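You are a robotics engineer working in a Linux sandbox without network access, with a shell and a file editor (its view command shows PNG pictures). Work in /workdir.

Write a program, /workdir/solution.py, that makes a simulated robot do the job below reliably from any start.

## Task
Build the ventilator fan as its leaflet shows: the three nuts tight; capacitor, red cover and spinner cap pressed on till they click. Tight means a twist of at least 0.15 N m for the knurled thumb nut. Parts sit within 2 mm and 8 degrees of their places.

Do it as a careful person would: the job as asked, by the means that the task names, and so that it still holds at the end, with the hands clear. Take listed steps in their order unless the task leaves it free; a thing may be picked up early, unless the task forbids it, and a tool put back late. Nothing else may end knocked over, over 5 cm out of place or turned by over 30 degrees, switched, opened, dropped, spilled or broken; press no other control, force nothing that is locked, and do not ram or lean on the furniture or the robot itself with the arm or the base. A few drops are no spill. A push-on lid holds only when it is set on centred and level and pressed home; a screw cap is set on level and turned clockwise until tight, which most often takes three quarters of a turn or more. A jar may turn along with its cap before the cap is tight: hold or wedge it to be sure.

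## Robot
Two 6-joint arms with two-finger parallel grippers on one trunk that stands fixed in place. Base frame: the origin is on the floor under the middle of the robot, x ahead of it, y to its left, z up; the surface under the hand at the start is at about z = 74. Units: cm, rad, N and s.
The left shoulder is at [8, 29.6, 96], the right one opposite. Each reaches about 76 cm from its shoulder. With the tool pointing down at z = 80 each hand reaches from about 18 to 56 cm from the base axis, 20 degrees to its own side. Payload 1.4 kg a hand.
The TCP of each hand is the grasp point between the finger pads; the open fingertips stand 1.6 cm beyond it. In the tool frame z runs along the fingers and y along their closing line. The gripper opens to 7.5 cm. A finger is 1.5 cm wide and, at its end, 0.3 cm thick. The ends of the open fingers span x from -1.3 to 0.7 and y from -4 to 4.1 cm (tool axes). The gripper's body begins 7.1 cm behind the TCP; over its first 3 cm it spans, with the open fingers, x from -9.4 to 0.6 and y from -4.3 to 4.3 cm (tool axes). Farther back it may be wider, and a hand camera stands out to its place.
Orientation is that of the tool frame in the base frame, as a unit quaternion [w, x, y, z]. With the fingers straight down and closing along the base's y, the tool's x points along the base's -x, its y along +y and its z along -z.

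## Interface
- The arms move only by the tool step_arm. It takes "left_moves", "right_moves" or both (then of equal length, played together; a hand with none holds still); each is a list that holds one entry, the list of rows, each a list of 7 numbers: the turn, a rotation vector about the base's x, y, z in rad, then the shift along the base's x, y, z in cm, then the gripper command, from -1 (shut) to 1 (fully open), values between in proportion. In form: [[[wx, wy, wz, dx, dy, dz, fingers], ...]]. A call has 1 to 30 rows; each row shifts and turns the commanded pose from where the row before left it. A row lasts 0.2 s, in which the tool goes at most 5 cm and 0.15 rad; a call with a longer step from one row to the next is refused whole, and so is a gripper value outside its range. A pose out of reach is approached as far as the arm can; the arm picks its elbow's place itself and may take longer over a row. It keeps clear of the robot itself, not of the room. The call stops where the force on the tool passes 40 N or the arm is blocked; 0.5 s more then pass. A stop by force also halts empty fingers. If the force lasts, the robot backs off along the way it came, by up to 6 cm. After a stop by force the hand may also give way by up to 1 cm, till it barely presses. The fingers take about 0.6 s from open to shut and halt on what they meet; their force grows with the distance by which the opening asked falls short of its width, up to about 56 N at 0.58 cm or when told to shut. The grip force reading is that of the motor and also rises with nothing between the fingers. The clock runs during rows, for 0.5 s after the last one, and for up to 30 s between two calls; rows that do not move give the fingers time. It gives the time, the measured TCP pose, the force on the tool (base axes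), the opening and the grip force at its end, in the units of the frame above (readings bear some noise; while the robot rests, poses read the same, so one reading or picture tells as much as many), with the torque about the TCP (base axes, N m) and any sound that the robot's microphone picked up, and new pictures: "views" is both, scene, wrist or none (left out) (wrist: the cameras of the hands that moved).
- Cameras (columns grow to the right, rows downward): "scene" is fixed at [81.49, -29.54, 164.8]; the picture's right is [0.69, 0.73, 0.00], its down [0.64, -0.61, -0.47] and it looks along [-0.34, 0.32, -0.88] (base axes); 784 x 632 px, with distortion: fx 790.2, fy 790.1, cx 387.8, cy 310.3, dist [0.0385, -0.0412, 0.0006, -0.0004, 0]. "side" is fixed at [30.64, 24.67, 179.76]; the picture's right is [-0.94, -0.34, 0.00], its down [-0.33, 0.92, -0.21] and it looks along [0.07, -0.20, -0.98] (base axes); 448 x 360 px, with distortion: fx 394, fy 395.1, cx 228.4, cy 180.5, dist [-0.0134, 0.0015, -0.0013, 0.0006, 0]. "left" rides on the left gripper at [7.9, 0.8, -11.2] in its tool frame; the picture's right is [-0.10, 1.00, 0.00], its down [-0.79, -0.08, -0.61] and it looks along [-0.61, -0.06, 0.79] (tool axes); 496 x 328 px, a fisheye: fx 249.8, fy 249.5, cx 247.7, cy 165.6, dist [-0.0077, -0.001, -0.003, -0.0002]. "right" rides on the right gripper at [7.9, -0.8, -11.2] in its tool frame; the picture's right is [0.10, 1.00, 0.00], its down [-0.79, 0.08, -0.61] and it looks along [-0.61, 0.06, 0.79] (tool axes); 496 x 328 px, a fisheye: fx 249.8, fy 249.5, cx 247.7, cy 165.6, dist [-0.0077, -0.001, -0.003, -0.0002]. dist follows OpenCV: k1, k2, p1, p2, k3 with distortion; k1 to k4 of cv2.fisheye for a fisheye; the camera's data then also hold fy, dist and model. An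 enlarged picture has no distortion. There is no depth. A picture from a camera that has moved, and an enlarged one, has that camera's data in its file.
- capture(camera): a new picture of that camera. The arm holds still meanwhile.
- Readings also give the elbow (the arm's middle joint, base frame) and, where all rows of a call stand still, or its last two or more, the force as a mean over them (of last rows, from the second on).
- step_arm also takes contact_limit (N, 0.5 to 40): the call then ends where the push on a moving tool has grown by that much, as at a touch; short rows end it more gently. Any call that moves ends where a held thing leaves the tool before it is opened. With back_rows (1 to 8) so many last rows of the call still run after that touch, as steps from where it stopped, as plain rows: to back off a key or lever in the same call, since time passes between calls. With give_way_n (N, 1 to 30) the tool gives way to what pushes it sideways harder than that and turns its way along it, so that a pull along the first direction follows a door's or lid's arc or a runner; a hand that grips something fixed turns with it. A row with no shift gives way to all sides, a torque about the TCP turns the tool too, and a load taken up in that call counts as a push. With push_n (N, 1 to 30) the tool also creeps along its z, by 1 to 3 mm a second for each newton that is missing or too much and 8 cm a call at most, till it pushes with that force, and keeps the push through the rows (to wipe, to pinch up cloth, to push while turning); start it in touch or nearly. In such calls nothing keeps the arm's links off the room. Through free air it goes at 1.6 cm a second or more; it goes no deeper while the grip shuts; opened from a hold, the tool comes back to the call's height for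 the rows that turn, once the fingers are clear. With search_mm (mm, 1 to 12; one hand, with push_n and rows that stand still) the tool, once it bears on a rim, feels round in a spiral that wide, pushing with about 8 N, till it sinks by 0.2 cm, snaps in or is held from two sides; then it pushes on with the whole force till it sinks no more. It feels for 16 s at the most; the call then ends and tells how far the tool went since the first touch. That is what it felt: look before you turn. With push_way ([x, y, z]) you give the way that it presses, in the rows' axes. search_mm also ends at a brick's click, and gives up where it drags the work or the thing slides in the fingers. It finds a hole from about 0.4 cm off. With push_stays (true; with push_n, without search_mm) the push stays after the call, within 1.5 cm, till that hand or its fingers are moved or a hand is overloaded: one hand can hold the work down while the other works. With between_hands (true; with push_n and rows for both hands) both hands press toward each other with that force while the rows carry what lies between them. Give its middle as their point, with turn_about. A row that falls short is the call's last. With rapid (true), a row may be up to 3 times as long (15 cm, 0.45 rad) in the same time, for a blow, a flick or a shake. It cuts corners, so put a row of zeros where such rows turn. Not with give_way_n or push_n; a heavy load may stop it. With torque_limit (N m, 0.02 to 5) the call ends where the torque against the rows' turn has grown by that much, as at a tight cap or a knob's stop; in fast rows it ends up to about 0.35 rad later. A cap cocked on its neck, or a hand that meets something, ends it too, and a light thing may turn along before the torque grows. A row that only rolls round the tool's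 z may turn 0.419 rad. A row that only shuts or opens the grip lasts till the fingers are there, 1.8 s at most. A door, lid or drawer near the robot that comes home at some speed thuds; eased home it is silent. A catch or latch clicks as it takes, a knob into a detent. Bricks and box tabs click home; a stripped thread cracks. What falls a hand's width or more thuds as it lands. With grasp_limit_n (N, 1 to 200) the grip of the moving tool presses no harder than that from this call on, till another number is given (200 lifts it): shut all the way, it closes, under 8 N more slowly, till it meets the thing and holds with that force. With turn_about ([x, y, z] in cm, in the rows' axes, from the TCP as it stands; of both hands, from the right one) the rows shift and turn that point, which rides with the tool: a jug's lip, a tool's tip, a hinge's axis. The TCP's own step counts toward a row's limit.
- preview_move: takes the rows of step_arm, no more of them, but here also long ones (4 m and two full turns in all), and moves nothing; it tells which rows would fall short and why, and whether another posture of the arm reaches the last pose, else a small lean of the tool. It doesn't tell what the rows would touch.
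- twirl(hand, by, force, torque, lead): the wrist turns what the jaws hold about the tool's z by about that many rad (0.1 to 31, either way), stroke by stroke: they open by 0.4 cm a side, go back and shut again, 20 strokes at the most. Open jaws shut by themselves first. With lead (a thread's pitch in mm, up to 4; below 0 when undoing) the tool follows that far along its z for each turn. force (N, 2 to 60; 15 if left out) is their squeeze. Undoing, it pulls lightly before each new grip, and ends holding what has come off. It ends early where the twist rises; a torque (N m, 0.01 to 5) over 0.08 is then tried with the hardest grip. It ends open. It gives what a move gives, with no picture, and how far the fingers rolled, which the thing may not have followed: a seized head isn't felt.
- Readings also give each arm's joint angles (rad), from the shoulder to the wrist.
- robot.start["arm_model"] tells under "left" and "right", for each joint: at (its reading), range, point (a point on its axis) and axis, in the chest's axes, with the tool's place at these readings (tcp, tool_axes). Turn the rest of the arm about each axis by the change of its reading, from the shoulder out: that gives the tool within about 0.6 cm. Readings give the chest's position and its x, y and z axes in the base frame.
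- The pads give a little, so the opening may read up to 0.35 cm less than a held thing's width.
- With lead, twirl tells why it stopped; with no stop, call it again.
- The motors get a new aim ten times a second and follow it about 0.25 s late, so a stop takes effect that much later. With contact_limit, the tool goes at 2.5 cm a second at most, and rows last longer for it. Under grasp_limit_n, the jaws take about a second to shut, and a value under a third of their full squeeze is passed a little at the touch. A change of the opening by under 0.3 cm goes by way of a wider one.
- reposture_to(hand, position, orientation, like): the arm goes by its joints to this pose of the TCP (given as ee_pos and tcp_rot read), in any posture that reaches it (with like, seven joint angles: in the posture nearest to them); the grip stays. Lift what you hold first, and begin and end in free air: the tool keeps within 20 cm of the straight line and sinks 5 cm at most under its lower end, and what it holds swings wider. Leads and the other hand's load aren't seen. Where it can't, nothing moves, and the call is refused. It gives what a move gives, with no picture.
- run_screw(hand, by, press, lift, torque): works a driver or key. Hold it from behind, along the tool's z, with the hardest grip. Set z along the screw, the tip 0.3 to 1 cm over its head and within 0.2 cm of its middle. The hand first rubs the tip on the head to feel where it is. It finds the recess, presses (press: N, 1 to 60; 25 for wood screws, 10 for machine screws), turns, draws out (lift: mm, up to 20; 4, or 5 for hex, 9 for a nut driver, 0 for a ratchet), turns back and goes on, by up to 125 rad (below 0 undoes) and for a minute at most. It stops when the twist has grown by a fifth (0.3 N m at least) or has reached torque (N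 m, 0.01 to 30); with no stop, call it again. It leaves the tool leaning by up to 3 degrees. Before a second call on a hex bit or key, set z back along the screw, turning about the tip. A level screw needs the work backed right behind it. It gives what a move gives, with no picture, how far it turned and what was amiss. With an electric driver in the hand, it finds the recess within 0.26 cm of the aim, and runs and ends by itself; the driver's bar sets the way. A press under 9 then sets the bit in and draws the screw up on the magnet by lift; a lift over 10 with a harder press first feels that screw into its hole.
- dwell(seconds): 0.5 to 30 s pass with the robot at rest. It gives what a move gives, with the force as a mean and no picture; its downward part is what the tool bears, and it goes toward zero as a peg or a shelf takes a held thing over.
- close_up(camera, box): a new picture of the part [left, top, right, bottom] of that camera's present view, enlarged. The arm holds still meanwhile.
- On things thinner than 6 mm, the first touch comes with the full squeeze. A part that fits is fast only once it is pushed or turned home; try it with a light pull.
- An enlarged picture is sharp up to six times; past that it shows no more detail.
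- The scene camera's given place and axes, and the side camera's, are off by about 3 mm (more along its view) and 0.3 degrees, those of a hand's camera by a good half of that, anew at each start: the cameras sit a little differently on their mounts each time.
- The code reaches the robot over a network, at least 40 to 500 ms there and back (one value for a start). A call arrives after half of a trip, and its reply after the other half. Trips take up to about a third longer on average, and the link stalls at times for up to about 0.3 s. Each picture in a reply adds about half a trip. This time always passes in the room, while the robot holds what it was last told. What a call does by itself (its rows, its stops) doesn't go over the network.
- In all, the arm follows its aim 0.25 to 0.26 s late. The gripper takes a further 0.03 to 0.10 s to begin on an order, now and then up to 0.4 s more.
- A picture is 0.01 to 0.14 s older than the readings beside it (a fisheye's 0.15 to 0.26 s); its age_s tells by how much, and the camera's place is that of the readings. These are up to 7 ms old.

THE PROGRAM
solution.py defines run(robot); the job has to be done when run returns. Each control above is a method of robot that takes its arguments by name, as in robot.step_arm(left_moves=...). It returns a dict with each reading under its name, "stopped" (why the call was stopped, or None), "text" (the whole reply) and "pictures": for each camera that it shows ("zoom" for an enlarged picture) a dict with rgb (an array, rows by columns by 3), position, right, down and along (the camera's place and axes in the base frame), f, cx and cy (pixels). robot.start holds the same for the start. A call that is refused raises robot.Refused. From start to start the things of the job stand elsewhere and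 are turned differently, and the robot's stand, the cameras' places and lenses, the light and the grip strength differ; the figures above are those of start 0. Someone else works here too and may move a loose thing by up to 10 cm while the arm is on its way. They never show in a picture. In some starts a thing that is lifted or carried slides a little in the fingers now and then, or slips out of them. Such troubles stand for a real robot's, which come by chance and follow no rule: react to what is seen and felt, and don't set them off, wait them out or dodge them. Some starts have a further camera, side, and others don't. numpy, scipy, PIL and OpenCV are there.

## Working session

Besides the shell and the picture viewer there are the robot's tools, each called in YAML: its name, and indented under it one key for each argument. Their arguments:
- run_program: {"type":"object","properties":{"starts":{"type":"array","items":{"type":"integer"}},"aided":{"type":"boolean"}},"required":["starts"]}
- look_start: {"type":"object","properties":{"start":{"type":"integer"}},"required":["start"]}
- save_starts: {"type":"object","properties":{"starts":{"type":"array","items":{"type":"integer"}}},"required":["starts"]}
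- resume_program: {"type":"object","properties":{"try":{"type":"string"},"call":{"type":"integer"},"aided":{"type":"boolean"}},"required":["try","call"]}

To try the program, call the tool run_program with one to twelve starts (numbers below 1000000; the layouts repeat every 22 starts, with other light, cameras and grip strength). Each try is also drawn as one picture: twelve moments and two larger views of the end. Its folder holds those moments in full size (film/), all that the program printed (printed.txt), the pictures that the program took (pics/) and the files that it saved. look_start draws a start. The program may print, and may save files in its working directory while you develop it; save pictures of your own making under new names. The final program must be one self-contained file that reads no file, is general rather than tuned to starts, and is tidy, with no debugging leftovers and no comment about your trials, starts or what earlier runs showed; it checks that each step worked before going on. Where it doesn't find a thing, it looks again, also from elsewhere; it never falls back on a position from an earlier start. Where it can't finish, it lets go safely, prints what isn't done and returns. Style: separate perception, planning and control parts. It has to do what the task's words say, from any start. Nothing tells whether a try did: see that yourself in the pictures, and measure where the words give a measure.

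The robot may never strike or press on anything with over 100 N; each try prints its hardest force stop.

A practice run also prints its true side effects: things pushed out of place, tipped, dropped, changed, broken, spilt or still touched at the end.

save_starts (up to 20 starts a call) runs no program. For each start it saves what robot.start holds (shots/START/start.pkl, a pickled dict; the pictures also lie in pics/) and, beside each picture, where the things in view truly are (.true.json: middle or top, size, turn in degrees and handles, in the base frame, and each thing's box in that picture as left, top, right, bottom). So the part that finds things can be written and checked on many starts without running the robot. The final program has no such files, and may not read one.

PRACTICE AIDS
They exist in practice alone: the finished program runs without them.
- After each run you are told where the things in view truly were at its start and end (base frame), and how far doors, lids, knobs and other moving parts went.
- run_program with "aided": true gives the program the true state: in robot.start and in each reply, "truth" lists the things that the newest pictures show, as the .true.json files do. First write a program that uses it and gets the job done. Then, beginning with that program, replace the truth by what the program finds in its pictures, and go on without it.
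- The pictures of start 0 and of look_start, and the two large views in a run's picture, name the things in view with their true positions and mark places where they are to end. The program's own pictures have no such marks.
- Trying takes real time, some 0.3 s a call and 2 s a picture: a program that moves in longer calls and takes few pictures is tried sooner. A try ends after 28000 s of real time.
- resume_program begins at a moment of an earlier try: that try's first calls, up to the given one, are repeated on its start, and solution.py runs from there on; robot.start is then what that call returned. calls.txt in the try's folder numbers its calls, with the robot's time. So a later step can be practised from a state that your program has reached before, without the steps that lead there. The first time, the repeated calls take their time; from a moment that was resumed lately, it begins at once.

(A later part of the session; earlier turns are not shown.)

View /workdir/v/leaflet.png

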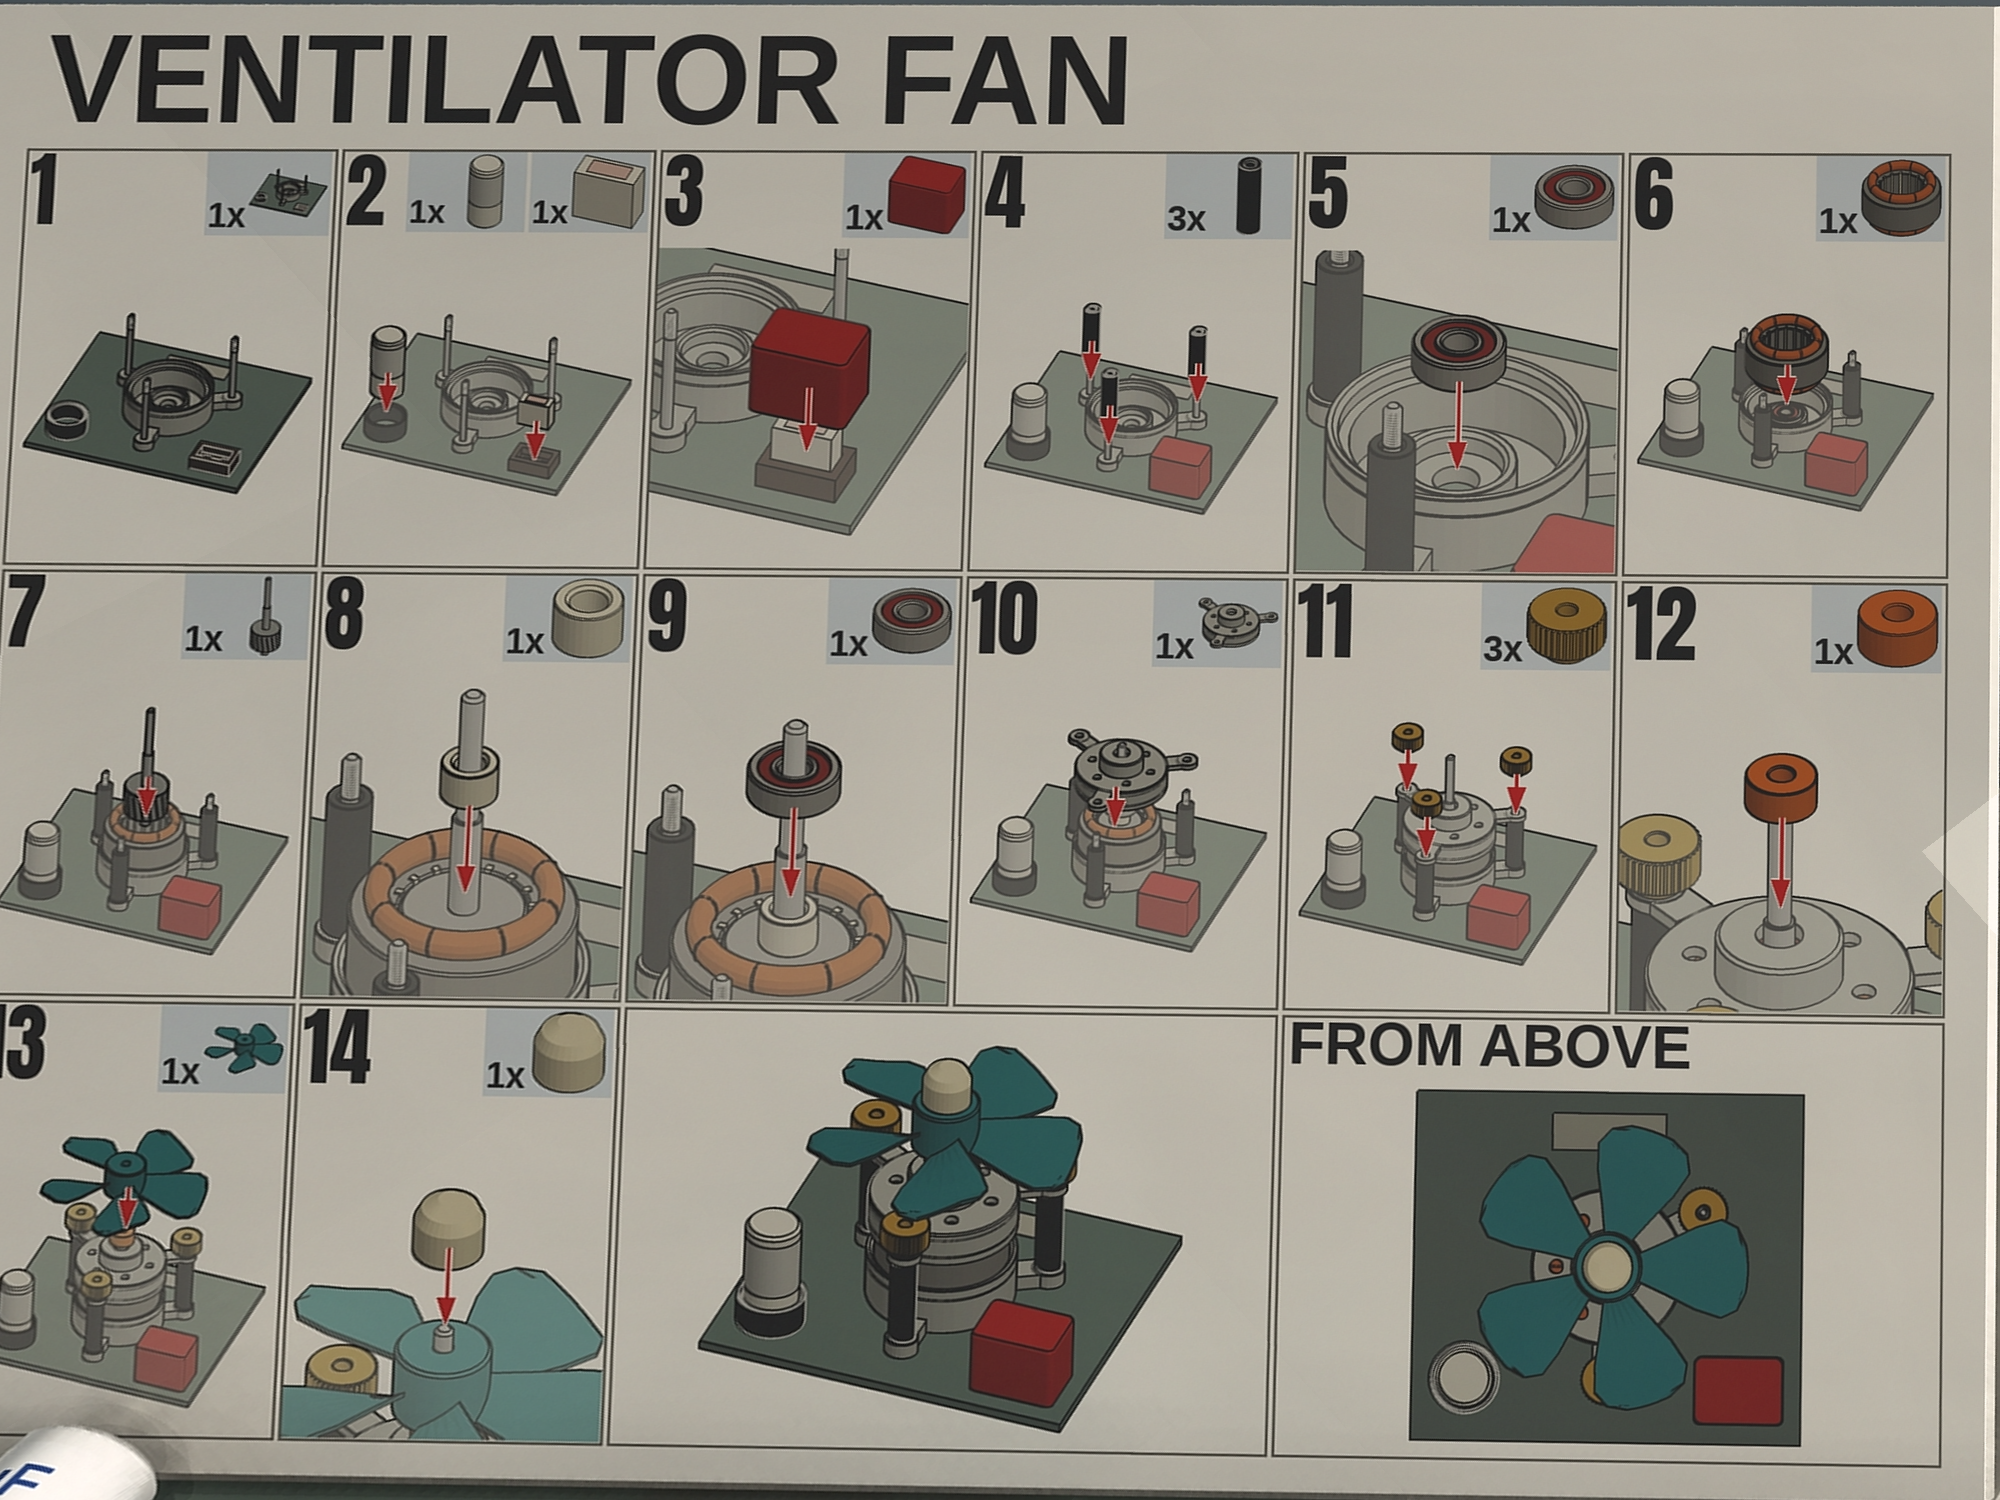

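```bash
cd /workdir
cat > solution.py <<'EOF'
import numpy as np, time, os, sys
def show(r,h='right'):
    print('t',r['t'],r[h+'_ee_pos'],r[h+'_tcp_rot'],'F',r[h+'_ft_force'],'w',r[h+'_gripper_width'],'q',r[h+'_joint angles'],r['stopped'],'wall %.1f'%(time.time()-T0))
def run(robot):
    global T0
    T0=time.time()
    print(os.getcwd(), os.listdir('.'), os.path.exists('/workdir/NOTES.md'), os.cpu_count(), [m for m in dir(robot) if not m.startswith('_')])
    z=[0,0,0,0,0,0,1]
    r=robot.step_arm(right_moves=[[z]]); print(r['text']); print(r.keys()); show(r)
    for i in range(2): show(robot.step_arm(right_moves=[[z]]))
    print('move +x 10, down 10')
    r=robot.step_arm(right_moves=[[[0,0,0,2,0,-2,1]]*5]); print(r['text']); show(r)
    for i in range(2): show(robot.step_arm(right_moves=[[z]]))
    for name,d in (('x',[.1,0,0]),('-x',[-.1,0,0]),('y',[0,.1,0]),('-y',[0,-.1,0]),('z',[0,0,.1]),('-z',[0,0,-.1])):
        print(name)
        for i in range(12): show(robot.step_arm(right_moves=[[[0,0,0]+d+[1]]]))
    r=robot.preview_move(right_moves=[[[0,0,0,30,0,0,1]]]); print(r['text'])
    r=robot.capture(camera='right'); print(r['text'], time.time()-T0)
    r=robot.close_up(camera='right',box=[165,100,330,210]); print(r['text'], time.time()-T0); print({k:v for k,v in r['pictures']['zoom'].items() if k!='rgb'}, r['pictures']['zoom']['rgb'].shape)
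    r=robot.dwell(seconds=10); print(r['text'], time.time()-T0)
EOF
```

```text
(no output)
```

run_program:
  starts: [0]

```text
start 0: the program ran to its end; ended at 84 s after 82 calls; force stops 0; side effects: none; picture: runs/004_start0/film.png
truly, at the start (base frame, cm): ventilator frame middle [48.7, 5.4, 77.3], turned -85.0 degrees; long distance tube middle [44.1, 23.8, 77.2], turned 116.0 degrees; long distance tube middle [36.3, 39.3, 76.0], turned 39.0 degrees; long distance tube middle [53.5, 38.4, 76.0], turned -97.0 degrees; red-sealed bearing middle [26.8, 1.8, 74.4], turned -151.0 degrees; red-sealed bearing middle [43.9, 40.8, 74.4], turned -86.0 degrees; small wound stator middle [38.9, -34.7, 75.9], turned -81.0 degrees; cage rotor middle [67.2, 35.0, 79.0], turned 93.0 degrees; nylon spacer middle [37.4, 10.4, 74.5], turned -52.0 degrees; three-eared end shield middle [53.1, -19.2, 75.4], turned -81.0 degrees; shaft collar middle [35.9, 16.8, 74.4], turned -13.0 degrees; fan propeller middle [64.9, 3.5, 75.1], turned -87.0 degrees; porcelain fuse carrier middle [38.4, -10.8, 75.0], turned 134.0 degrees; knurled thumb nut middle [55.5, 19.2, 75.9], turned -164.0 degrees; knurled thumb nut middle [49.4, 36.1, 74.7], turned -12.0 degrees; knurled thumb nut middle [69.1, 20.6, 74.7], turned 33.0 degrees
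truly, at the end (base frame, cm): ventilator frame middle [48.7, 5.4, 77.3], turned -85.0 degrees; long distance tube middle [44.1, 23.8, 77.2], turned 116.0 degrees; long distance tube middle [36.3, 39.3, 76.0], turned 39.0 degrees; long distance tube middle [53.5, 38.4, 76.0], turned -97.0 degrees; red-sealed bearing middle [26.8, 1.8, 74.4], turned -151.0 degrees; red-sealed bearing middle [43.9, 40.8, 74.4], turned -86.0 degrees; small wound stator middle [38.9, -34.7, 75.9], turned -81.0 degrees; cage rotor middle [67.2, 35.0, 79.0], turned 93.0 degrees; nylon spacer middle [37.4, 10.4, 74.5], turned -52.0 degrees; three-eared end shield middle [53.1, -19.2, 75.4], turned -81.0 degrees; shaft collar middle [35.9, 16.8, 74.4], turned -13.0 degrees; fan propeller middle [64.9, 3.5, 75.1], turned -87.0 degrees; porcelain fuse carrier middle [38.4, -10.8, 75.0], turned 134.0 degrees; knurled thumb nut middle [55.5, 19.2, 75.9], turned -164.0 degrees; knurled thumb nut middle [49.4, 36.1, 74.7], turned -12.0 degrees; knurled thumb nut middle [69.1, 20.6, 74.7], turned 33.0 degrees
 0.642, 0.0, 1.267, 1.218, 1.571, 0.609] None wall 74.0
t 65.5 [37.04, -5.23, 90.55] [0.006, -0.001, 1.0, 0.004] F [2.1, 1.8, 0.3] w 7.49 q [0.611, 0.642, 0.0, 1.269, 1.215, 1.571, 0.609] None wall 75.1
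t 66.5 [37.09, -5.17, 90.51] [0.007, -0.001, 1.0, 0.005] F [0.7, 1.5, 1.2] w 7.49 q [0.611, 0.642, 0.0, 1.271, 1.211, 1.571, 0.609] None wall 77.1
t 67.4 [37.06, -5.2, 90.47] [0.007, 0.0, 1.0, 0.004] F [0.9, 1.4, 0.2] w 7.49 q [0.611, 0.642, 0.0, 1.272, 1.211, 1.571, 0.609] None wall 78.1
t 68.3 [37.03, -5.25, 90.25] [0.006, 0.0, 1.0, 0.004] F [1.3, 1.2, 0.3] w 7.49 q [0.611, 0.642, 0.0, 1.281, 1.204, 1.571, 0.609] None wall 79.2
t 69.2 [37.07, -5.22, 90.2] [0.007, 0.0, 1.0, 0.004] F [1.3, 1.1, 0.1] w 7.49 q [0.611, 0.642, 0.0, 1.283, 1.201, 1.571, 0.609] None wall 80.4
t 70.1 [37.01, -5.21, 90.0] [0.006, 0.0, 1.0, 0.004] F [0.7, 0.7, -0.1] w 7.49 q [0.611, 0.642, 0.0, 1.29, 1.194, 1.571, 0.609] None wall 81.4
t 71.0 [37.01, -5.22, 89.99] [0.006, 0.0, 1.0, 0.004] F [1.7, 1.5, 0.2] w 7.49 q [0.611, 0.642, 0.0, 1.29, 1.194, 1.571, 0.609] None wall 82.6
t 71.9 [37.09, -5.19, 90.0] [0.007, 0.0, 1.0, 0.005] F [1.7, 1.8, 2.0] w 7.49 q [0.611, 0.642, 0.0, 1.29, 1.19, 1.571, 0.609] None wall 84.5
right hand would fall short: row 1 (row 1: joint 4 at its end (1 is at the shoulder); short by 21.4 cm and 0.0 rad; no clear posture reaches the last pose from here)
taken 86.49887204170227
2.82 times; it has an f, cx and cy of its own 87.9148178100586
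{'position': array([ 28.93,  -6.06, 101.02]), 'right': array([-0.0982,  0.9951,  0.0069]), 'down': array([0.7781, 0.0724, 0.624 ]), 'along': array([ 0.6205,  0.0666, -0.7814]), 'f': 704.2, 'cx': 248.5, 'cy': 280.6, 'age_s': 0.163} (496, 496, 3)
t: 83.5
left_ee_pos: [31.45, 23.84, 102.24]
left_tcp_rot: [0.002, 0.001, 1.0, -0.004]
left_ft_force: [0.2, -0.4, -0.3]
left_mean force: [0.11, -0.04, 0.1]
left_wrist_torque: [0.0, 0.0, -0.01]
left_gripper_width: 7.49
left_grasp_force: 0.1
left_joint angles: [0.201, 0.133, 0.0, 1.515, 1.491, 1.566, 0.199]
left_elbow: [11.29, 29.11, 122.04]
right_ee_pos: [37.03, -5.22, 89.91]
right_tcp_rot: [0.007, 0.0, 1.0, 0.004]
right_ft_force: [0.7, 0.0, 0.2]
right_mean force: [0.95, 0.85, 0.56]
right_wrist_torque: [-0.05, 0.02, 0.01]
right_gripper_width: 7.49
right_grasp_force: 0.1
right_joint angles: [0.611, 0.642, 0.0, 1.293, 1.19, 1.571, 0.609]
right_elbow: [20.48, -19.84, 117.26]
chest position: [0.0, -0.01, 96.0]
chest axes: [[1.0, 0.0, 0.0], [0.0, 1.0, 0.0], [0.0, 0.0, 1.0]] 95.0372703075409
```

```bash
cd /workdir; cut -c1-220 runs/004_start0/printed.txt | sed -e 's/None//' | head -130 | grep -v '^left_\|^chest' | awk '{ if ($1=="t") {gsub(/\[0.0[0-9]*, -?0.0[0-9]*, 1.0, 0.0[0-9]*\]/,""); sub(/w 7.49/,"");} print}'
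```

```text
/workdir/runs/004_start0 ['.link', 'solution.py', 'printed.txt', 'pics'] True 2 ['Refused', 'start']
t: 0.8
right_ee_pos: [27.05, -5.2, 99.85]
right_tcp_rot: [0.007, 0.0, 1.0, 0.007]
right_ft_force: [0.1, -0.6, -0.5]
right_mean force: [-0.04, -0.28, -0.18]
right_wrist_torque: [-0.02, -0.01, 0.0]
right_gripper_width: 7.49
right_grasp_force: 0.1
right_joint angles: [0.773, 0.307, 0.0, 1.393, 1.421, 1.571, 0.771]
right_elbow: [13.12, -22.93, 121.03]
right joints allow a turn about the tool's z of: [1.222, -2.967]
dict_keys(['stopped', 'text', 't', 'left_ee_pos', 'left_tcp_rot', 'left_ft_force', 'left_mean force', 'left_wrist_torque', 'left_gripper_width', 'left_grasp_force', 'left_joint angles', 'left_elbow', 'right_ee_pos', 'rig
t 0.8 [27.05, -5.2, 99.85]  F [0.1, -0.6, -0.5]  q [0.773, 0.307, 0.0, 1.393, 1.421, 1.571, 0.771]  wall 0.9
t 1.8 [27.05, -5.2, 99.85]  F [0.8, -0.7, 0.3]  q [0.773, 0.307, 0.0, 1.393, 1.421, 1.571, 0.771]  wall 1.8
t 2.7 [27.05, -5.2, 99.85]  F [0.2, 0.2, -0.7]  q [0.773, 0.307, 0.0, 1.393, 1.421, 1.571, 0.771]  wall 2.7
move +x 10, down 10
t: 4.4
right_ee_pos: [36.89, -5.3, 90.1]
right_tcp_rot: [0.008, -0.001, 1.0, 0.005]
right_ft_force: [-7.9, -6.2, -1.2]
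right_wrist_torque: [-0.08, 0.02, 0.0]
right_gripper_width: 7.49
right_grasp_force: 0.0
right_joint angles: [0.611, 0.63, 0.0, 1.304, 1.187, 1.573, 0.609]
right_elbow: [20.18, -20.01, 117.24]
right joints allow a turn about the tool's z of: [1.396, -2.793]
t 4.4 [36.89, -5.3, 90.1]  F [-7.9, -6.2, -1.2]  q [0.611, 0.63, 0.0, 1.304, 1.187, 1.573, 0.609]  wall 4.4
t 5.3 [36.87, -5.36, 90.1]  F [-2.6, -1.2, 0.8]  q [0.611, 0.63, 0.0, 1.304, 1.189, 1.573, 0.609]  wall 5.4
t 6.2 [36.87, -5.36, 90.1]  F [-1.9, -0.9, -0.3]  q [0.611, 0.63, 0.0, 1.304, 1.189, 1.573, 0.609]  wall 7.4
x
t 7.1 [36.98, -5.34, 90.06]  F [-9.0, -4.2, -2.7]  q [0.609, 0.635, 0.0, 1.297, 1.19, 1.573, 0.609]  wall 8.4
t 8.0 [37.1, -5.22, 89.96]  F [-3.9, -1.8, -0.1]  q [0.609, 0.641, 0.0, 1.293, 1.189, 1.573, 0.609]  wall 9.3
t 8.9 [37.22, -5.16, 89.97]  F [-2.9, -1.4, -0.5]  q [0.609, 0.646, 0.0, 1.286, 1.19, 1.573, 0.609]  wall 10.2
t 9.8 [37.33, -5.19, 89.96]  F [-5.3, -3.3, -1.1]  q [0.607, 0.648, 0.0, 1.283, 1.189, 1.573, 0.607]  wall 11.0
t 10.8 [37.54, -5.19, 89.88]  F [-4.2, -2.5, 0.1]  q [0.606, 0.653, 0.0, 1.278, 1.189, 1.573, 0.606]  wall 11.7
t 11.7 [37.6, -5.12, 89.92]  F [-3.6, -1.6, -0.5]  q [0.606, 0.656, 0.0, 1.269, 1.192, 1.573, 0.604]  wall 13.5
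t 12.6 [37.66, -5.14, 89.95]  F [-1.7, -0.9, -0.4]  q [0.604, 0.658, 0.0, 1.265, 1.192, 1.573, 0.604]  wall 14.3
t 13.5 [37.79, -5.07, 89.94]  F [-3.5, -1.6, -1.2]  q [0.604, 0.665, 0.0, 1.255, 1.197, 1.573, 0.602]  wall 15.1
t 14.4 [37.87, -5.03, 89.94]  F [-3.5, -1.3, 0.1]  q [0.604, 0.667, 0.0, 1.25, 1.197, 1.573, 0.602]  wall 15.9
t 15.3 [38.03, -5.04, 89.88]  F [-9.0, -6.0, -2.1]  q [0.602, 0.672, 0.0, 1.243, 1.199, 1.573, 0.6]  wall 16.6
t 16.2 [38.16, -5.11, 89.92]  F [-3.4, -1.7, -1.6]  q [0.599, 0.675, 0.0, 1.237, 1.203, 1.573, 0.599]  wall 17.4
t 17.1 [38.22, -5.11, 89.91]  F [-4.0, -1.0, -0.7]  q [0.597, 0.679, 0.0, 1.232, 1.206, 1.573, 0.597]  wall 19.0
-x
t 18.1 [38.23, -5.08, 89.93]  F [-1.4, -0.8, 0.2]  q [0.597, 0.679, 0.0, 1.232, 1.204, 1.573, 0.597]  wall 19.7
t 19.0 [38.2, -5.11, 89.9]  F [1.5, 0.8, 0.1]  q [0.597, 0.677, 0.0, 1.234, 1.204, 1.573, 0.597]  wall 20.5
t 19.9 [37.97, -5.16, 89.73]  F [9.2, 6.0, 0.4]  q [0.6, 0.677, 0.0, 1.244, 1.203, 1.573, 0.599]  wall 21.2
t 20.8 [37.96, -5.25, 89.68]  F [1.8, 0.9, 0.1]  q [0.599, 0.679, 0.0, 1.244, 1.204, 1.573, 0.597]  wall 22.2
t 21.7 [37.78, -5.27, 89.6]  F [4.4, 3.5, 0.2]  q [0.6, 0.674, 0.0, 1.255, 1.201, 1.573, 0.599]  wall 23.1
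t 22.6 [37.69, -5.32, 89.65]  F [3.4, 2.0, 1.1]  q [0.6, 0.67, 0.0, 1.257, 1.203, 1.573, 0.599]  wall 24.9
t 23.5 [37.68, -5.33, 89.64]  F [2.5, 1.3, 0.3]  q [0.6, 0.67, 0.0, 1.257, 1.203, 1.573, 0.599]  wall 25.8
t 24.4 [37.55, -5.34, 89.63]  F [1.2, 2.0, 0.9]  q [0.602, 0.667, 0.0, 1.267, 1.199, 1.573, 0.599]  wall 26.7
t 25.3 [37.42, -5.36, 89.67]  F [3.3, 2.7, 0.3]  q [0.602, 0.661, 0.0, 1.274, 1.197, 1.573, 0.6]  wall 27.7
t 26.2 [37.33, -5.38, 89.63]  F [5.8, 3.4, 1.2]  q [0.604, 0.658, 0.0, 1.281, 1.192, 1.573, 0.602]  wall 28.5
t 27.2 [37.21, -5.37, 89.6]  F [10.5, 7.6, 1.1]  q [0.606, 0.653, 0.0, 1.29, 1.189, 1.573, 0.604]  wall 29.5
t 28.1 [37.07, -5.34, 89.62]  F [2.9, 1.1, 0.0]  q [0.607, 0.651, 0.0, 1.292, 1.19, 1.573, 0.606]  wall 31.4
y
t 29.0 [37.07, -5.34, 89.61]  F [3.2, 0.4, 1.7]  q [0.607, 0.651, 0.0, 1.292, 1.19, 1.573, 0.606]  wall 32.4
t 30.0 [36.99, -5.29, 89.6]  F [-5.8, -4.3, -2.7]  q [0.609, 0.651, 0.0, 1.292, 1.192, 1.573, 0.609]  wall 33.4
t 30.9 [36.98, -5.12, 89.68]  F [-0.9, -0.6, -1.1]  q [0.613, 0.651, 0.0, 1.29, 1.19, 1.573, 0.611]  wall 34.4
t 31.8 [36.99, -5.0, 89.72]  F [-1.4, -0.9, -1.2]  q [0.616, 0.651, 0.0, 1.288, 1.19, 1.573, 0.614]  wall 35.3
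t 32.7 [37.11, -4.85, 89.88]  F [-2.5, -1.6, -0.5]  q [0.618, 0.651, 0.0, 1.279, 1.192, 1.571, 0.616]  wall 36.1
t 33.6 [37.11, -4.82, 89.89]  F [-1.5, -1.2, -0.4]  q [0.618, 0.651, 0.0, 1.279, 1.19, 1.571, 0.616]  wall 38.0
t 34.6 [37.11, -4.6, 89.94]  F [-1.5, -1.9, -0.3]  q [0.621, 0.653, 0.0, 1.272, 1.192, 1.571, 0.62]  wall 38.9
t 35.5 [37.16, -4.56, 90.04]  F [-2.4, -2.0, -1.0]  q [0.621, 0.654, 0.0, 1.267, 1.196, 1.571, 0.621]  wall 40.0
t 36.4 [37.24, -4.47, 89.96]  F [-1.5, -2.5, -0.7]  q [0.621, 0.66, 0.0, 1.262, 1.194, 1.571, 0.62]  wall 40.9
t 37.3 [37.2, -4.4, 89.96]  F [-0.8, -1.1, -0.9]  q [0.625, 0.66, 0.0, 1.262, 1.194, 1.571, 0.623]  wall 41.9
t 38.2 [37.16, -4.19, 89.95]  F [-0.7, -1.5, -0.3]  q [0.628, 0.663, 0.0, 1.258, 1.196, 1.571, 0.627]  wall 42.8
t 39.1 [37.16, -4.21, 89.97]  F [-1.7, -2.1, -1.3]  q [0.628, 0.663, 0.0, 1.257, 1.196, 1.571, 0.627]  wall 44.3
-y
t 40.0 [37.19, -4.17, 90.0]  F [7.2, 4.1, 1.1]  q [0.628, 0.661, 0.0, 1.257, 1.194, 1.571, 0.627]  wall 45.0
t 40.9 [37.18, -4.21, 89.94]  F [-0.9, -1.1, 0.7]  q [0.627, 0.663, 0.0, 1.257, 1.196, 1.571, 0.627]  wall 45.6
t 41.9 [37.14, -4.38, 89.86]  F [1.6, 1.5, 0.2]  q [0.625, 0.661, 0.0, 1.262, 1.196, 1.571, 0.625]  wall 46.3
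t 42.8 [37.13, -4.39, 89.85]  F [1.2, 1.5, -0.3]  q [0.625, 0.663, 0.0, 1.262, 1.196, 1.571, 0.625]  wall 47.2
t 43.7 [37.13, -4.55, 89.84]  F [2.0, 2.4, -1.0]  q [0.621, 0.661, 0.0, 1.265, 1.197, 1.571, 0.623]  wall 48.3
t 44.6 [37.07, -4.63, 89.79]  F [6.8, 5.2, -0.4]  q [0.621, 0.661, 0.0, 1.269, 1.197, 1.571, 0.621]  wall 50.2
t 45.5 [37.02, -4.69, 89.61]  F [1.7, 1.9, 0.2]  q [0.621, 0.661, 0.0, 1.274, 1.194, 1.571, 0.621]  wall 51.3
t 46.4 [37.0, -4.74, 89.61]  F [1.6, 2.5, 0.8]  q [0.62, 0.661, 0.0, 1.276, 1.194, 1.571, 0.62]  wall 52.2
t 47.3 [36.95, -4.93, 89.6]  F [3.3, 3.5, 1.1]  q [0.618, 0.656, 0.0, 1.285, 1.19, 1.571, 0.618]  wall 53.0
t 48.2 [36.9, -4.97, 89.6]  F [-5.2, -2.9, -0.3]  q [0.616, 0.653, 0.0, 1.288, 1.192, 1.571, 0.618]  wall 53.8
t 49.1 [36.94, -5.12, 89.63]  F [2.2, 1.7, 0.5]  q [0.614, 0.649, 0.0, 1.293, 1.189, 1.571, 0.614]  wall 54.5
t 50.0 [36.94, -5.14, 89.6]  F [2.3, 1.9, -0.6]  q [0.613, 0.649, 0.0, 1.293, 1.189, 1.571, 0.614]  wall 56.8
z
t 51.0 [36.98, -5.24, 89.62]  F [-0.6, -0.5, -0.2]  q [0.611, 0.649, 0.0, 1.293, 1.189, 1.571, 0.611]  wall 57.9
t 51.9 [36.98, -5.24, 89.66]  F [0.6, 1.1, -0.1]  q [0.611, 0.649, 0.0, 1.293, 1.19, 1.571, 0.611]  wall 58.8
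t 52.8 [36.96, -5.24, 89.68]  F [0.0, 1.0, -1.6]  q [0.611, 0.649, 0.0, 1.293, 1.192, 1.571, 0.611]  wall 59.8
t 53.7 [37.0, -5.27, 89.82]  F [0.6, 0.6, -1.7]  q [0.611, 0.649, 0.0, 1.288, 1.196, 1.571, 0.611]  wall 60.9
t 54.6 [37.01, -5.26, 89.82]  F [0.4, 0.6, -1.7]  q [0.611, 0.649, 0.0, 1.288, 1.196, 1.571, 0.611]  wall 61.9
t 55.5 [37.0, -5.21, 89.93]  F [0.1, 0.6, -1.4]  q [0.611, 0.648, 0.0, 1.285, 1.199, 1.571, 0.611]  wall 63.9
t 56.4 [37.09, -5.24, 90.11]  F [-1.0, 0.1, -1.1]  q [0.609, 0.649, 0.0, 1.278, 1.204, 1.571, 0.609]  wall 64.7
t 57.3 [37.07, -5.2, 90.15]  F [0.9, 0.6, -1.4]  q [0.611, 0.646, 0.0, 1.278, 1.206, 1.571, 0.609]  wall 65.6
t 58.2 [36.96, -5.15, 90.36]  F [8.6, 6.3, 0.0]  q [0.613, 0.642, 0.0, 1.276, 1.208, 1.571, 0.611]  wall 66.3
t 59.2 [37.02, -5.23, 90.34]  F [-0.8, -0.5, -1.0]  q [0.611, 0.642, 0.0, 1.276, 1.21, 1.571, 0.609]  wall 67.1
t 60.1 [36.97, -5.28, 90.41]  F [-1.4, -0.4, -0.9]  q [0.611, 0.642, 0.0, 1.274, 1.215, 1.571, 0.609]  wall 68.0
t 61.0 [37.01, -5.24, 90.62]  F [0.0, 0.2, -0.9]  q [0.611, 0.642, 0.0, 1.267, 1.222, 1.571, 0.609]  wall 70.0
-z
t 61.9 [37.04, -5.22, 90.62]  F [1.2, 1.3, -0.6]  q [0.611, 0.642, 0.0, 1.267, 1.22, 1.571, 0.609]  wall 71.0
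t 62.8 [37.03, -5.22, 90.6]  F [-1.1, 0.6, -0.8]  q [0.611, 0.642, 0.0, 1.267, 1.22, 1.571, 0.609]  wall 72.1
t 63.7 [37.06, -5.2, 90.59]  F [0.7, 0.9, -0.5]  q [0.611, 0.642, 0.0, 1.267, 1.218, 1.571, 0.609]  wall 73.1
t 64.6 [37.04, -5.21, 90.6]  F [0.5, -0.5, -0.3]  q [0.611, 0.642, 0.0, 1.267, 1.218, 1.571, 0.609]  wall 74.0
t 65.5 [37.04, -5.23, 90.55]  F [2.1, 1.8, 0.3]  q [0.611, 0.642, 0.0, 1.269, 1.215, 1.571, 0.609]  wall 75.1
t 66.5 [37.09, -5.17, 90.51]  F [0.7, 1.5, 1.2]  q [0.611, 0.642, 0.0, 1.271, 1.211, 1.571, 0.609]  wall 77.1
t 67.4 [37.06, -5.2, 90.47]  F [0.9, 1.4, 0.2]  q [0.611, 0.642, 0.0, 1.272, 1.211, 1.571, 0.609]  wall 78.1
t 68.3 [37.03, -5.25, 90.25]  F [1.3, 1.2, 0.3]  q [0.611, 0.642, 0.0, 1.281, 1.204, 1.571, 0.609]  wall 79.2
t 69.2 [37.07, -5.22, 90.2]  F [1.3, 1.1, 0.1]  q [0.611, 0.642, 0.0, 1.283, 1.201, 1.571, 0.609]  wall 80.4
t 70.1 [37.01, -5.21, 90.0]  F [0.7, 0.7, -0.1]  q [0.611, 0.642, 0.0, 1.29, 1.194, 1.571, 0.609]  wall 81.4
t 71.0 [37.01, -5.22, 89.99]  F [1.7, 1.5, 0.2]  q [0.611, 0.642, 0.0, 1.29, 1.194, 1.571, 0.609]  wall 82.6
t 71.9 [37.09, -5.19, 90.0]  F [1.7, 1.8, 2.0]  q [0.611, 0.642, 0.0, 1.29, 1.19, 1.571, 0.609]  wall 84.5
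right hand would fall short: row 1 (row 1: joint 4 at its end (1 is at the shoulder); short by 21.4 cm and 0.0 rad; no clear posture reaches the last pose from here)
```

```bash
cd /workdir; python3 -c "
import pickle,numpy as np
for i in range(20):
    s=pickle.load(open(f'shots/{i}/start.pkl','rb'))
    print(i,s['chest position'],s['chest axes'][0],s['left_ee_pos'],s['left_tcp_rot'],s['right_ee_pos'],s['arm_model']['left']['point'][0],list(s['pictures']), s['pictures']['left']['f'])
"
python3 - <<'EOF'
import cv2, numpy as np
ims=[cv2.imread(f'/workdir/shots/{i}/pics/000_side.png') for i in (12,13,14,15,16,17,18,19,1)]
for i,im in zip((12,13,14,15,16,17,18,19,1),ims): cv2.putText(im,str(i),(10,30),0,1,(0,255,255),2)
cv2.imwrite('/workdir/v/side.jpg',np.vstack([np.hstack(ims[k:k+3]) for k in (0,3,6)]))
EOF
```

```text
0 [0.0, -0.01, 96.0] [1.0, 0.0004, 0.0] [31.45, 23.85, 102.25] [0.002, 0.001, 1.0, -0.004] [27.05, -5.2, 99.85] [6.0, 30.0, -4.09] ['scene', 'right', 'left', 'side'] 249.8
1 [-0.0, 0.0, 96.03] [1.0, 0.0, 0.0] [34.95, 18.22, 96.23] [-0.001, 0.0, 1.0, -0.003] [30.52, -13.68, 96.25] [6.0, 30.0, -4.09] ['scene', 'right', 'left', 'side'] 249.8
2 [-0.01, 0.01, 96.0] [1.0, 0.0004, 0.0] [35.93, 24.41, 96.07] [-0.002, -0.001, 1.0, 0.001] [26.84, -4.56, 96.19] [6.0, 30.0, -4.09] ['scene', 'right', 'left', 'side'] 249.8
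3 [0.0, -0.02, 96.0] [1.0, 0.0, 0.0] [31.1, 11.11, 96.27] [-0.012, 0.001, 1.0, 0.008] [31.01, -12.25, 96.25] [6.0, 30.0, -4.09] ['scene', 'right', 'left', 'side'] 249.8
4 [-0.0, 0.03, 96.0] [1.0, 0.0004, 0.0] [29.31, 15.98, 99.18] [-0.001, -0.001, 1.0, -0.003] [28.72, -42.22, 98.18] [6.0, 30.0, -4.09] ['scene', 'right', 'left', 'side'] 249.8
5 [0.0, 0.03, 96.0] [1.0, 0.0004, 0.0] [29.52, 26.39, 102.7] [0.002, 0.0, 1.0, 0.003] [29.24, -41.33, 96.06] [6.0, 30.0, -4.09] ['scene', 'right', 'left', 'side'] 249.8
6 [-0.01, 0.0, 96.0] [1.0, 0.0004, 0.0] [34.27, 19.93, 96.19] [0.002, -0.001, 1.0, 0.004] [28.68, -41.94, 96.06] [6.0, 30.0, -4.09] ['scene', 'right', 'left', 'side'] 249.8
7 [0.0, 0.0, 96.01] [1.0, 0.0, 0.0] [29.9, 15.33, 100.66] [0.004, -0.001, 1.0, 0.0] [29.85, -15.15, 99.7] [6.0, 30.0, -4.09] ['scene', 'right', 'left', 'side'] 249.8
8 [-0.02, 0.0, 96.0] [1.0, 0.0004, 0.0] [31.22, 11.82, 96.19] [0.001, 0.001, 1.0, -0.004] [32.04, -8.71, 96.15] [6.0, 30.0, -4.09] ['scene', 'right', 'left', 'side'] 249.8
9 [-0.01, -0.01, 95.99] [1.0, 0.0004, 0.0] [35.98, 17.34, 96.35] [0.014, -0.001, 1.0, -0.003] [30.44, -13.66, 101.23] [6.0, 30.0, -4.09] ['scene', 'right', 'left', 'side'] 249.8
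10 [0.01, -0.0, 95.99] [1.0, 0.0004, 0.0] [33.15, 33.3, 96.16] [-0.002, 0.003, 1.0, -0.006] [27.16, -3.69, 96.21] [6.0, 30.0, -4.09] ['scene', 'right', 'left', 'side'] 249.8
11 [0.01, 0.0, 96.01] [1.0, 0.0004, 0.0] [34.58, 18.99, 96.13] [0.0, -0.001, 1.0, -0.004] [26.62, -6.16, 99.49] [6.0, 30.0, -4.09] ['scene', 'right', 'left', 'side'] 249.8
12 [0.01, -0.0, 95.98] [1.0, 0.0004, 0.0] [27.53, 28.28, 96.24] [0.002, 0.0, 1.0, -0.004] [27.07, -4.47, 96.24] [6.0, 30.0, -4.09] ['scene', 'right', 'left', 'side'] 249.8
13 [0.02, 0.01, 96.0] [1.0, 0.0, 0.0] [32.11, 22.5, 100.02] [-0.01, -0.001, 1.0, 0.002] [28.3, -43.19, 95.95] [6.0, 30.0, -4.09] ['scene', 'right', 'left', 'side'] 249.8
14 [-0.01, -0.0, 96.01] [1.0, 0.0004, 0.0] [30.07, 14.87, 96.3] [0.004, -0.001, 1.0, 0.001] [30.32, -12.99, 96.27] [6.0, 30.0, -4.09] ['scene', 'right', 'left', 'side'] 249.8
15 [0.0, 0.0, 95.99] [1.0, 0.0, 0.0] [32.16, 23.15, 99.71] [0.002, 0.0, 1.0, 0.003] [26.32, -7.11, 98.79] [6.0, 30.0, -4.09] ['scene', 'right', 'left', 'side'] 249.8
16 [-0.0, -0.01, 96.01] [1.0, 0.0, 0.0] [31.2, 11.84, 96.31] [0.002, 0.001, 1.0, -0.005] [30.48, -13.7, 96.27] [6.0, 30.0, -4.09] ['scene', 'right', 'left', 'side'] 249.8
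17 [0.01, 0.01, 96.02] [1.0, 0.0, 0.0] [34.88, 18.72, 96.13] [0.002, -0.001, 1.0, -0.001] [31.89, -9.85, 96.12] [6.0, 30.0, -4.09] ['scene', 'right', 'left', 'side'] 249.8
18 [0.01, 0.0, 96.0] [1.0, 0.0, 0.0] [34.78, 19.08, 96.26] [0.004, 0.0, 1.0, 0.001] [27.58, -44.46, 99.61] [6.0, 30.0, -4.09] ['scene', 'right', 'left', 'side'] 249.8
19 [0.01, 0.01, 96.01] [1.0, 0.0, 0.0] [31.3, 11.34, 96.2] [0.0, 0.003, 1.0, -0.004] [31.63, -9.78, 96.19] [6.0, 30.0, -4.09] ['scene', 'right', 'left', 'side'] 249.8
```

View /workdir/v/side.jpg

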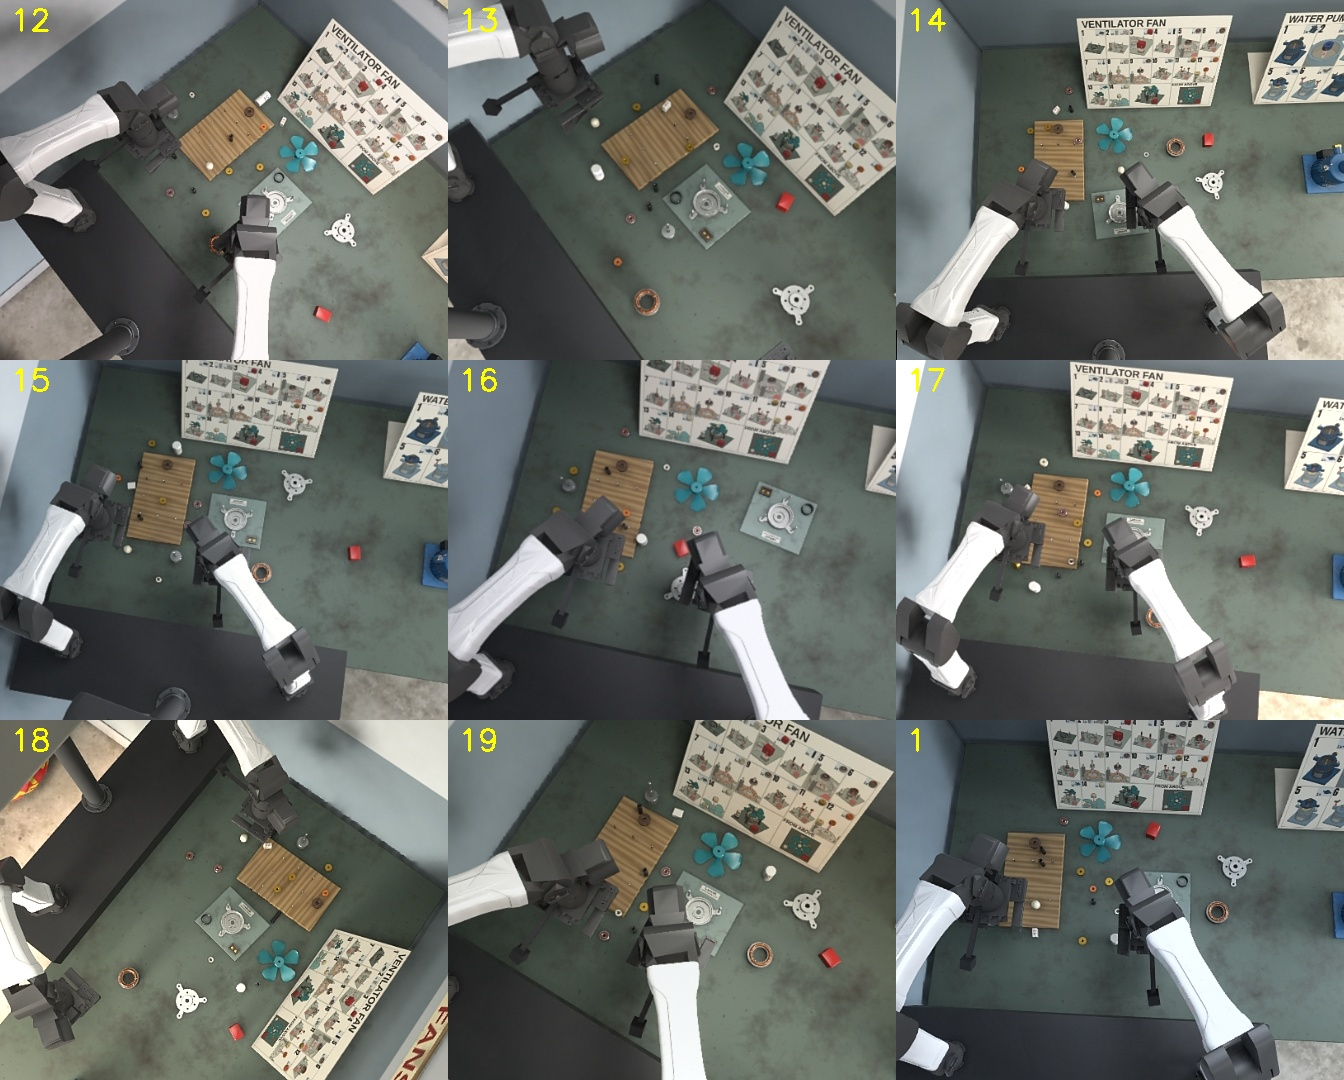

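```bash
cd /workdir; cat > /tmp/k.py <<'EOF'
import pickle,numpy as np
from scipy.spatial.transform import Rotation as R
np.set_printoptions(precision=4,suppress=True,linewidth=150)
for h in ('left','right'):
  P=[];A=[];T=[];X=[]
  for i in range(20):
    s=pickle.load(open(f'shots/{i}/start.pkl','rb'))
    m=s['arm_model'][h]
    pts=np.array(m['point']);ax=np.array(m['axis']);tcp=np.array(m['tcp']);Rt=np.array(m['tool_axes']).T
    tgt=[0,0,0,np.pi/2,np.pi/2,np.pi/2,0]
    for j in (6,5,4,3,1,0):
        r=R.from_rotvec(ax[j]/np.linalg.norm(ax[j])*(tgt[j]-m['at'][j])).as_matrix()
        for k in range(j+1,7):
            pts[k]=pts[j]+r@(pts[k]-pts[j]);ax[k]=r@ax[k]
        tcp=pts[j]+r@(tcp-pts[j]);Rt=r@Rt
    P.append(pts);A.append(ax);T.append(tcp);X.append(Rt)
  print(h);print(np.mean(P,0),np.std(P,0).max());print(np.mean(A,0));print(np.mean(T,0),np.std(T,0));print(np.mean(X,0))
EOF
python3 /tmp/k.py
```

```text
left
[[ 6.     30.     -4.09  ]
 [ 8.     29.9972 -0.    ]
 [ 8.     29.9972 -0.    ]
 [ 7.9985 29.9981 26.4007]
 [32.5001 29.9982 32.4008]
 [36.4491 29.9998 25.0009]
 [32.4991 29.9996 21.4705]] 0.004021492097411299
[[ 0.  0. -1.]
 [-0.  1.  0.]
 [ 0.  0.  0.]
 [-0.  1. -0.]
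 [-0.  1.  0.]
 [ 1. -0.  0.]
 [-0.  0.  1.]]
[28.0996 29.9996  8.3714] [0.0028 0.0035 0.0036]
[[-1. -0.  0.]
 [-0.  1. -0.]
 [-0. -0. -1.]]
right
[[  6.     -30.      -4.09  ]
 [  8.     -29.9969  -0.    ]
 [  8.     -29.9969  -0.    ]
 [  8.0006 -29.9972  26.3997]
 [ 32.5002 -29.9971  32.3995]
 [ 36.4483 -29.9994  25.    ]
 [ 32.4998 -29.9988  21.4697]] 0.004325661280289069
[[ 0.  0.  1.]
 [-0.  1.  0.]
 [ 0.  0.  0.]
 [-0.  1. -0.]
 [-0.  1. -0.]
 [-1. -0. -0.]
 [ 0. -0. -1.]]
[ 28.0999 -29.9988   8.37  ] [0.0031 0.0038 0.0037]
[[-1. -0.  0.]
 [-0.  1. -0.]
 [-0.  0. -1.]]
```

```bash
mkdir -p /workdir/dev && cd /workdir/dev && cat > kin.py <<'EOF'
import numpy as np
from scipy.spatial.transform import Rotation
SIDE={'left':1.0,'right':-1.0}
LO=np.array([-2.583,-1.535,0.26,-1.535,0.035,-2.059]); HI=np.array([3.019,2.059,3.054,1.535,3.106,2.059])
def rot(v): return Rotation.from_rotvec(v).as_matrix()
def rv(R): return Rotation.from_matrix(R).as_rotvec()
def pose(R,p):
    T=np.eye(4);T[:3,:3]=R;T[:3,3]=p;return T
def quatR(q): return Rotation.from_quat([q[1],q[2],q[3],q[0]]).as_matrix()
def chain(h,q):
    s=SIDE[h]
    R1=rot([0,0,-s*q[0]]); b=np.array([6,30*s,96.]); sh=b+R1@[2,0,0]
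    R2=R1@rot([0,q[1],0]); el=sh+R2@[0,0,26.4]
    R3=R2@rot([0,q[2]-np.pi/2,0]); wr=el+R3@[24.5,0,6]
    R4=R3@rot([0,q[3]-np.pi/2,0]); w=wr+R4@[0,0,-7.4]
    R5=R4@rot([s*(q[4]-np.pi/2),0,0])
    R6=R5@rot([0,0,s*q[5]])
    Rt=R6@np.diag([-1.,1,-1]); p=w+Rt@[4.4,0,16.63]
    pts=np.array([b,sh,el,wr,w,w]); ax=np.array([[0,0,-s],R1[:,1],R1[:,1],R1[:,1],s*R4[:,0],s*R5[:,2]])
    return pose(Rt,p),pts,ax
def fk(h,q): return chain(h,q)[0]
def ik(h,T):
    s=SIDE[h];R=T[:3,:3];w=T[:3,3]-R@[4.4,0,16.63]-[6,30*s,96]
    a=np.arctan2(w[1],w[0]); R1=rot([0,0,a]); w=R1.T@w; R6=R1.T@R@np.diag([-1.,1,-1])
    pitch,side,roll=Rotation.from_matrix(R6).as_euler('YXZ')
    r=w[0]-2+7.4*np.sin(pitch); z=w[2]+7.4*np.cos(pitch)
    L2=np.hypot(24.5,6); c=(r*r+z*z-26.4**2-L2**2)/(2*26.4*L2)
    if abs(c)>1: return None
    e=np.arccos(c); q2=np.arctan2(r,z)-np.arctan2(L2*np.sin(e),26.4+L2*c); q3=e+np.arctan2(6,24.5)
    q=np.array([-s*a,q2,q3,pitch-q2-q3+np.pi,np.pi/2+s*side,s*roll])
    return q if (q>LO).all() and (q<HI).all() else None
def tool(p,yaw=0,tilt=0):
    return pose(rot([0,0,yaw])@rot([0,-tilt,0])@np.diag([-1.,1,-1]),p)
def readT(r,h): return pose(quatR(r[h+'_tcp_rot']),r[h+'_ee_pos'])
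def readq(r,h): return np.delete(r[h+'_joint angles'],2)
EOF
cd /workdir; python3 - <<'EOF'
import sys;sys.path.insert(0,'dev')
from kin import *
import pickle
np.set_printoptions(precision=3,suppress=True,linewidth=150)
for i in range(3):
    s=pickle.load(open(f'shots/{i}/start.pkl','rb'))
    for h in SIDE:
        T=fk(h,readq(s,h));M=readT(s,h);print(T[:3,3]-M[:3,3],rv(T[:3,:3].T@M[:3,:3]),ik(h,M)-readq(s,h))
# reach: least tilt for radial distance
for z in (75.3,80,85,90,95):
    out=[]
    for t in range(-20,70,10):
        rs=[r for r in np.arange(5,80,.5) if ik('left',tool([6+r,30,z],0,np.radians(t))) is not None]
        out.append('%d:%.0f-%.1f'%(t,min(rs),max(rs)))
    print(z,out)
EOF
```

```text
[ 0.013 -0.007  0.014] [ 0.002 -0.    -0.   ] [-0.001 -0.001  0.002 -0.002 -0.002 -0.001]
[-0.006  0.008  0.018] [0.    0.001 0.002] [-0.001  0.     0.     0.    -0.     0.001]
[-0.001 -0.015  0.032] [-0.001  0.002 -0.002] [-0.     0.002 -0.001  0.002  0.     0.002]
[ 0.005 -0.003  0.036] [-0.002  0.     0.   ] [-0.001 -0.001  0.002 -0.002 -0.002 -0.001]
[ 0.061 -0.002 -0.003] [ 0.001  0.001 -0.   ] [-0.    -0.002  0.002  0.    -0.001 -0.   ]
[ 0.04  -0.034 -0.031] [ 0.001 -0.001 -0.001] [ 0.002 -0.    -0.001  0.001  0.001  0.001]
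75.3 ['-20:5-40.5', '-10:5-45.0', '0:6-49.0', '10:10-53.0', '20:14-57.5', '30:18-61.5', '40:23-65.5', '50:26-69.0', '60:32-72.0']
80 ['-20:5-39.5', '-10:5-44.0', '0:5-48.5', '10:5-52.5', '20:9-57.0', '30:16-61.0', '40:21-65.0', '50:26-69.0', '60:30-72.0']
85 ['-20:5-37.0', '-10:5-42.5', '0:5-47.0', '10:5-51.5', '20:5-56.0', '30:6-60.0', '40:12-64.5', '50:21-68.5', '60:28-72.0']
90 ['-20:5-33.0', '-10:5-39.5', '0:5-45.0', '10:5-50.0', '20:5-54.0', '30:5-58.5', '40:8-63.0', '50:14-67.5', '60:18-71.0']
95 ['-20:5-26.0', '-10:5-34.5', '0:5-41.5', '10:5-47.5', '20:5-52.0', '30:5-56.5', '40:8-61.5', '50:10-66.0', '60:16-70.0']
```

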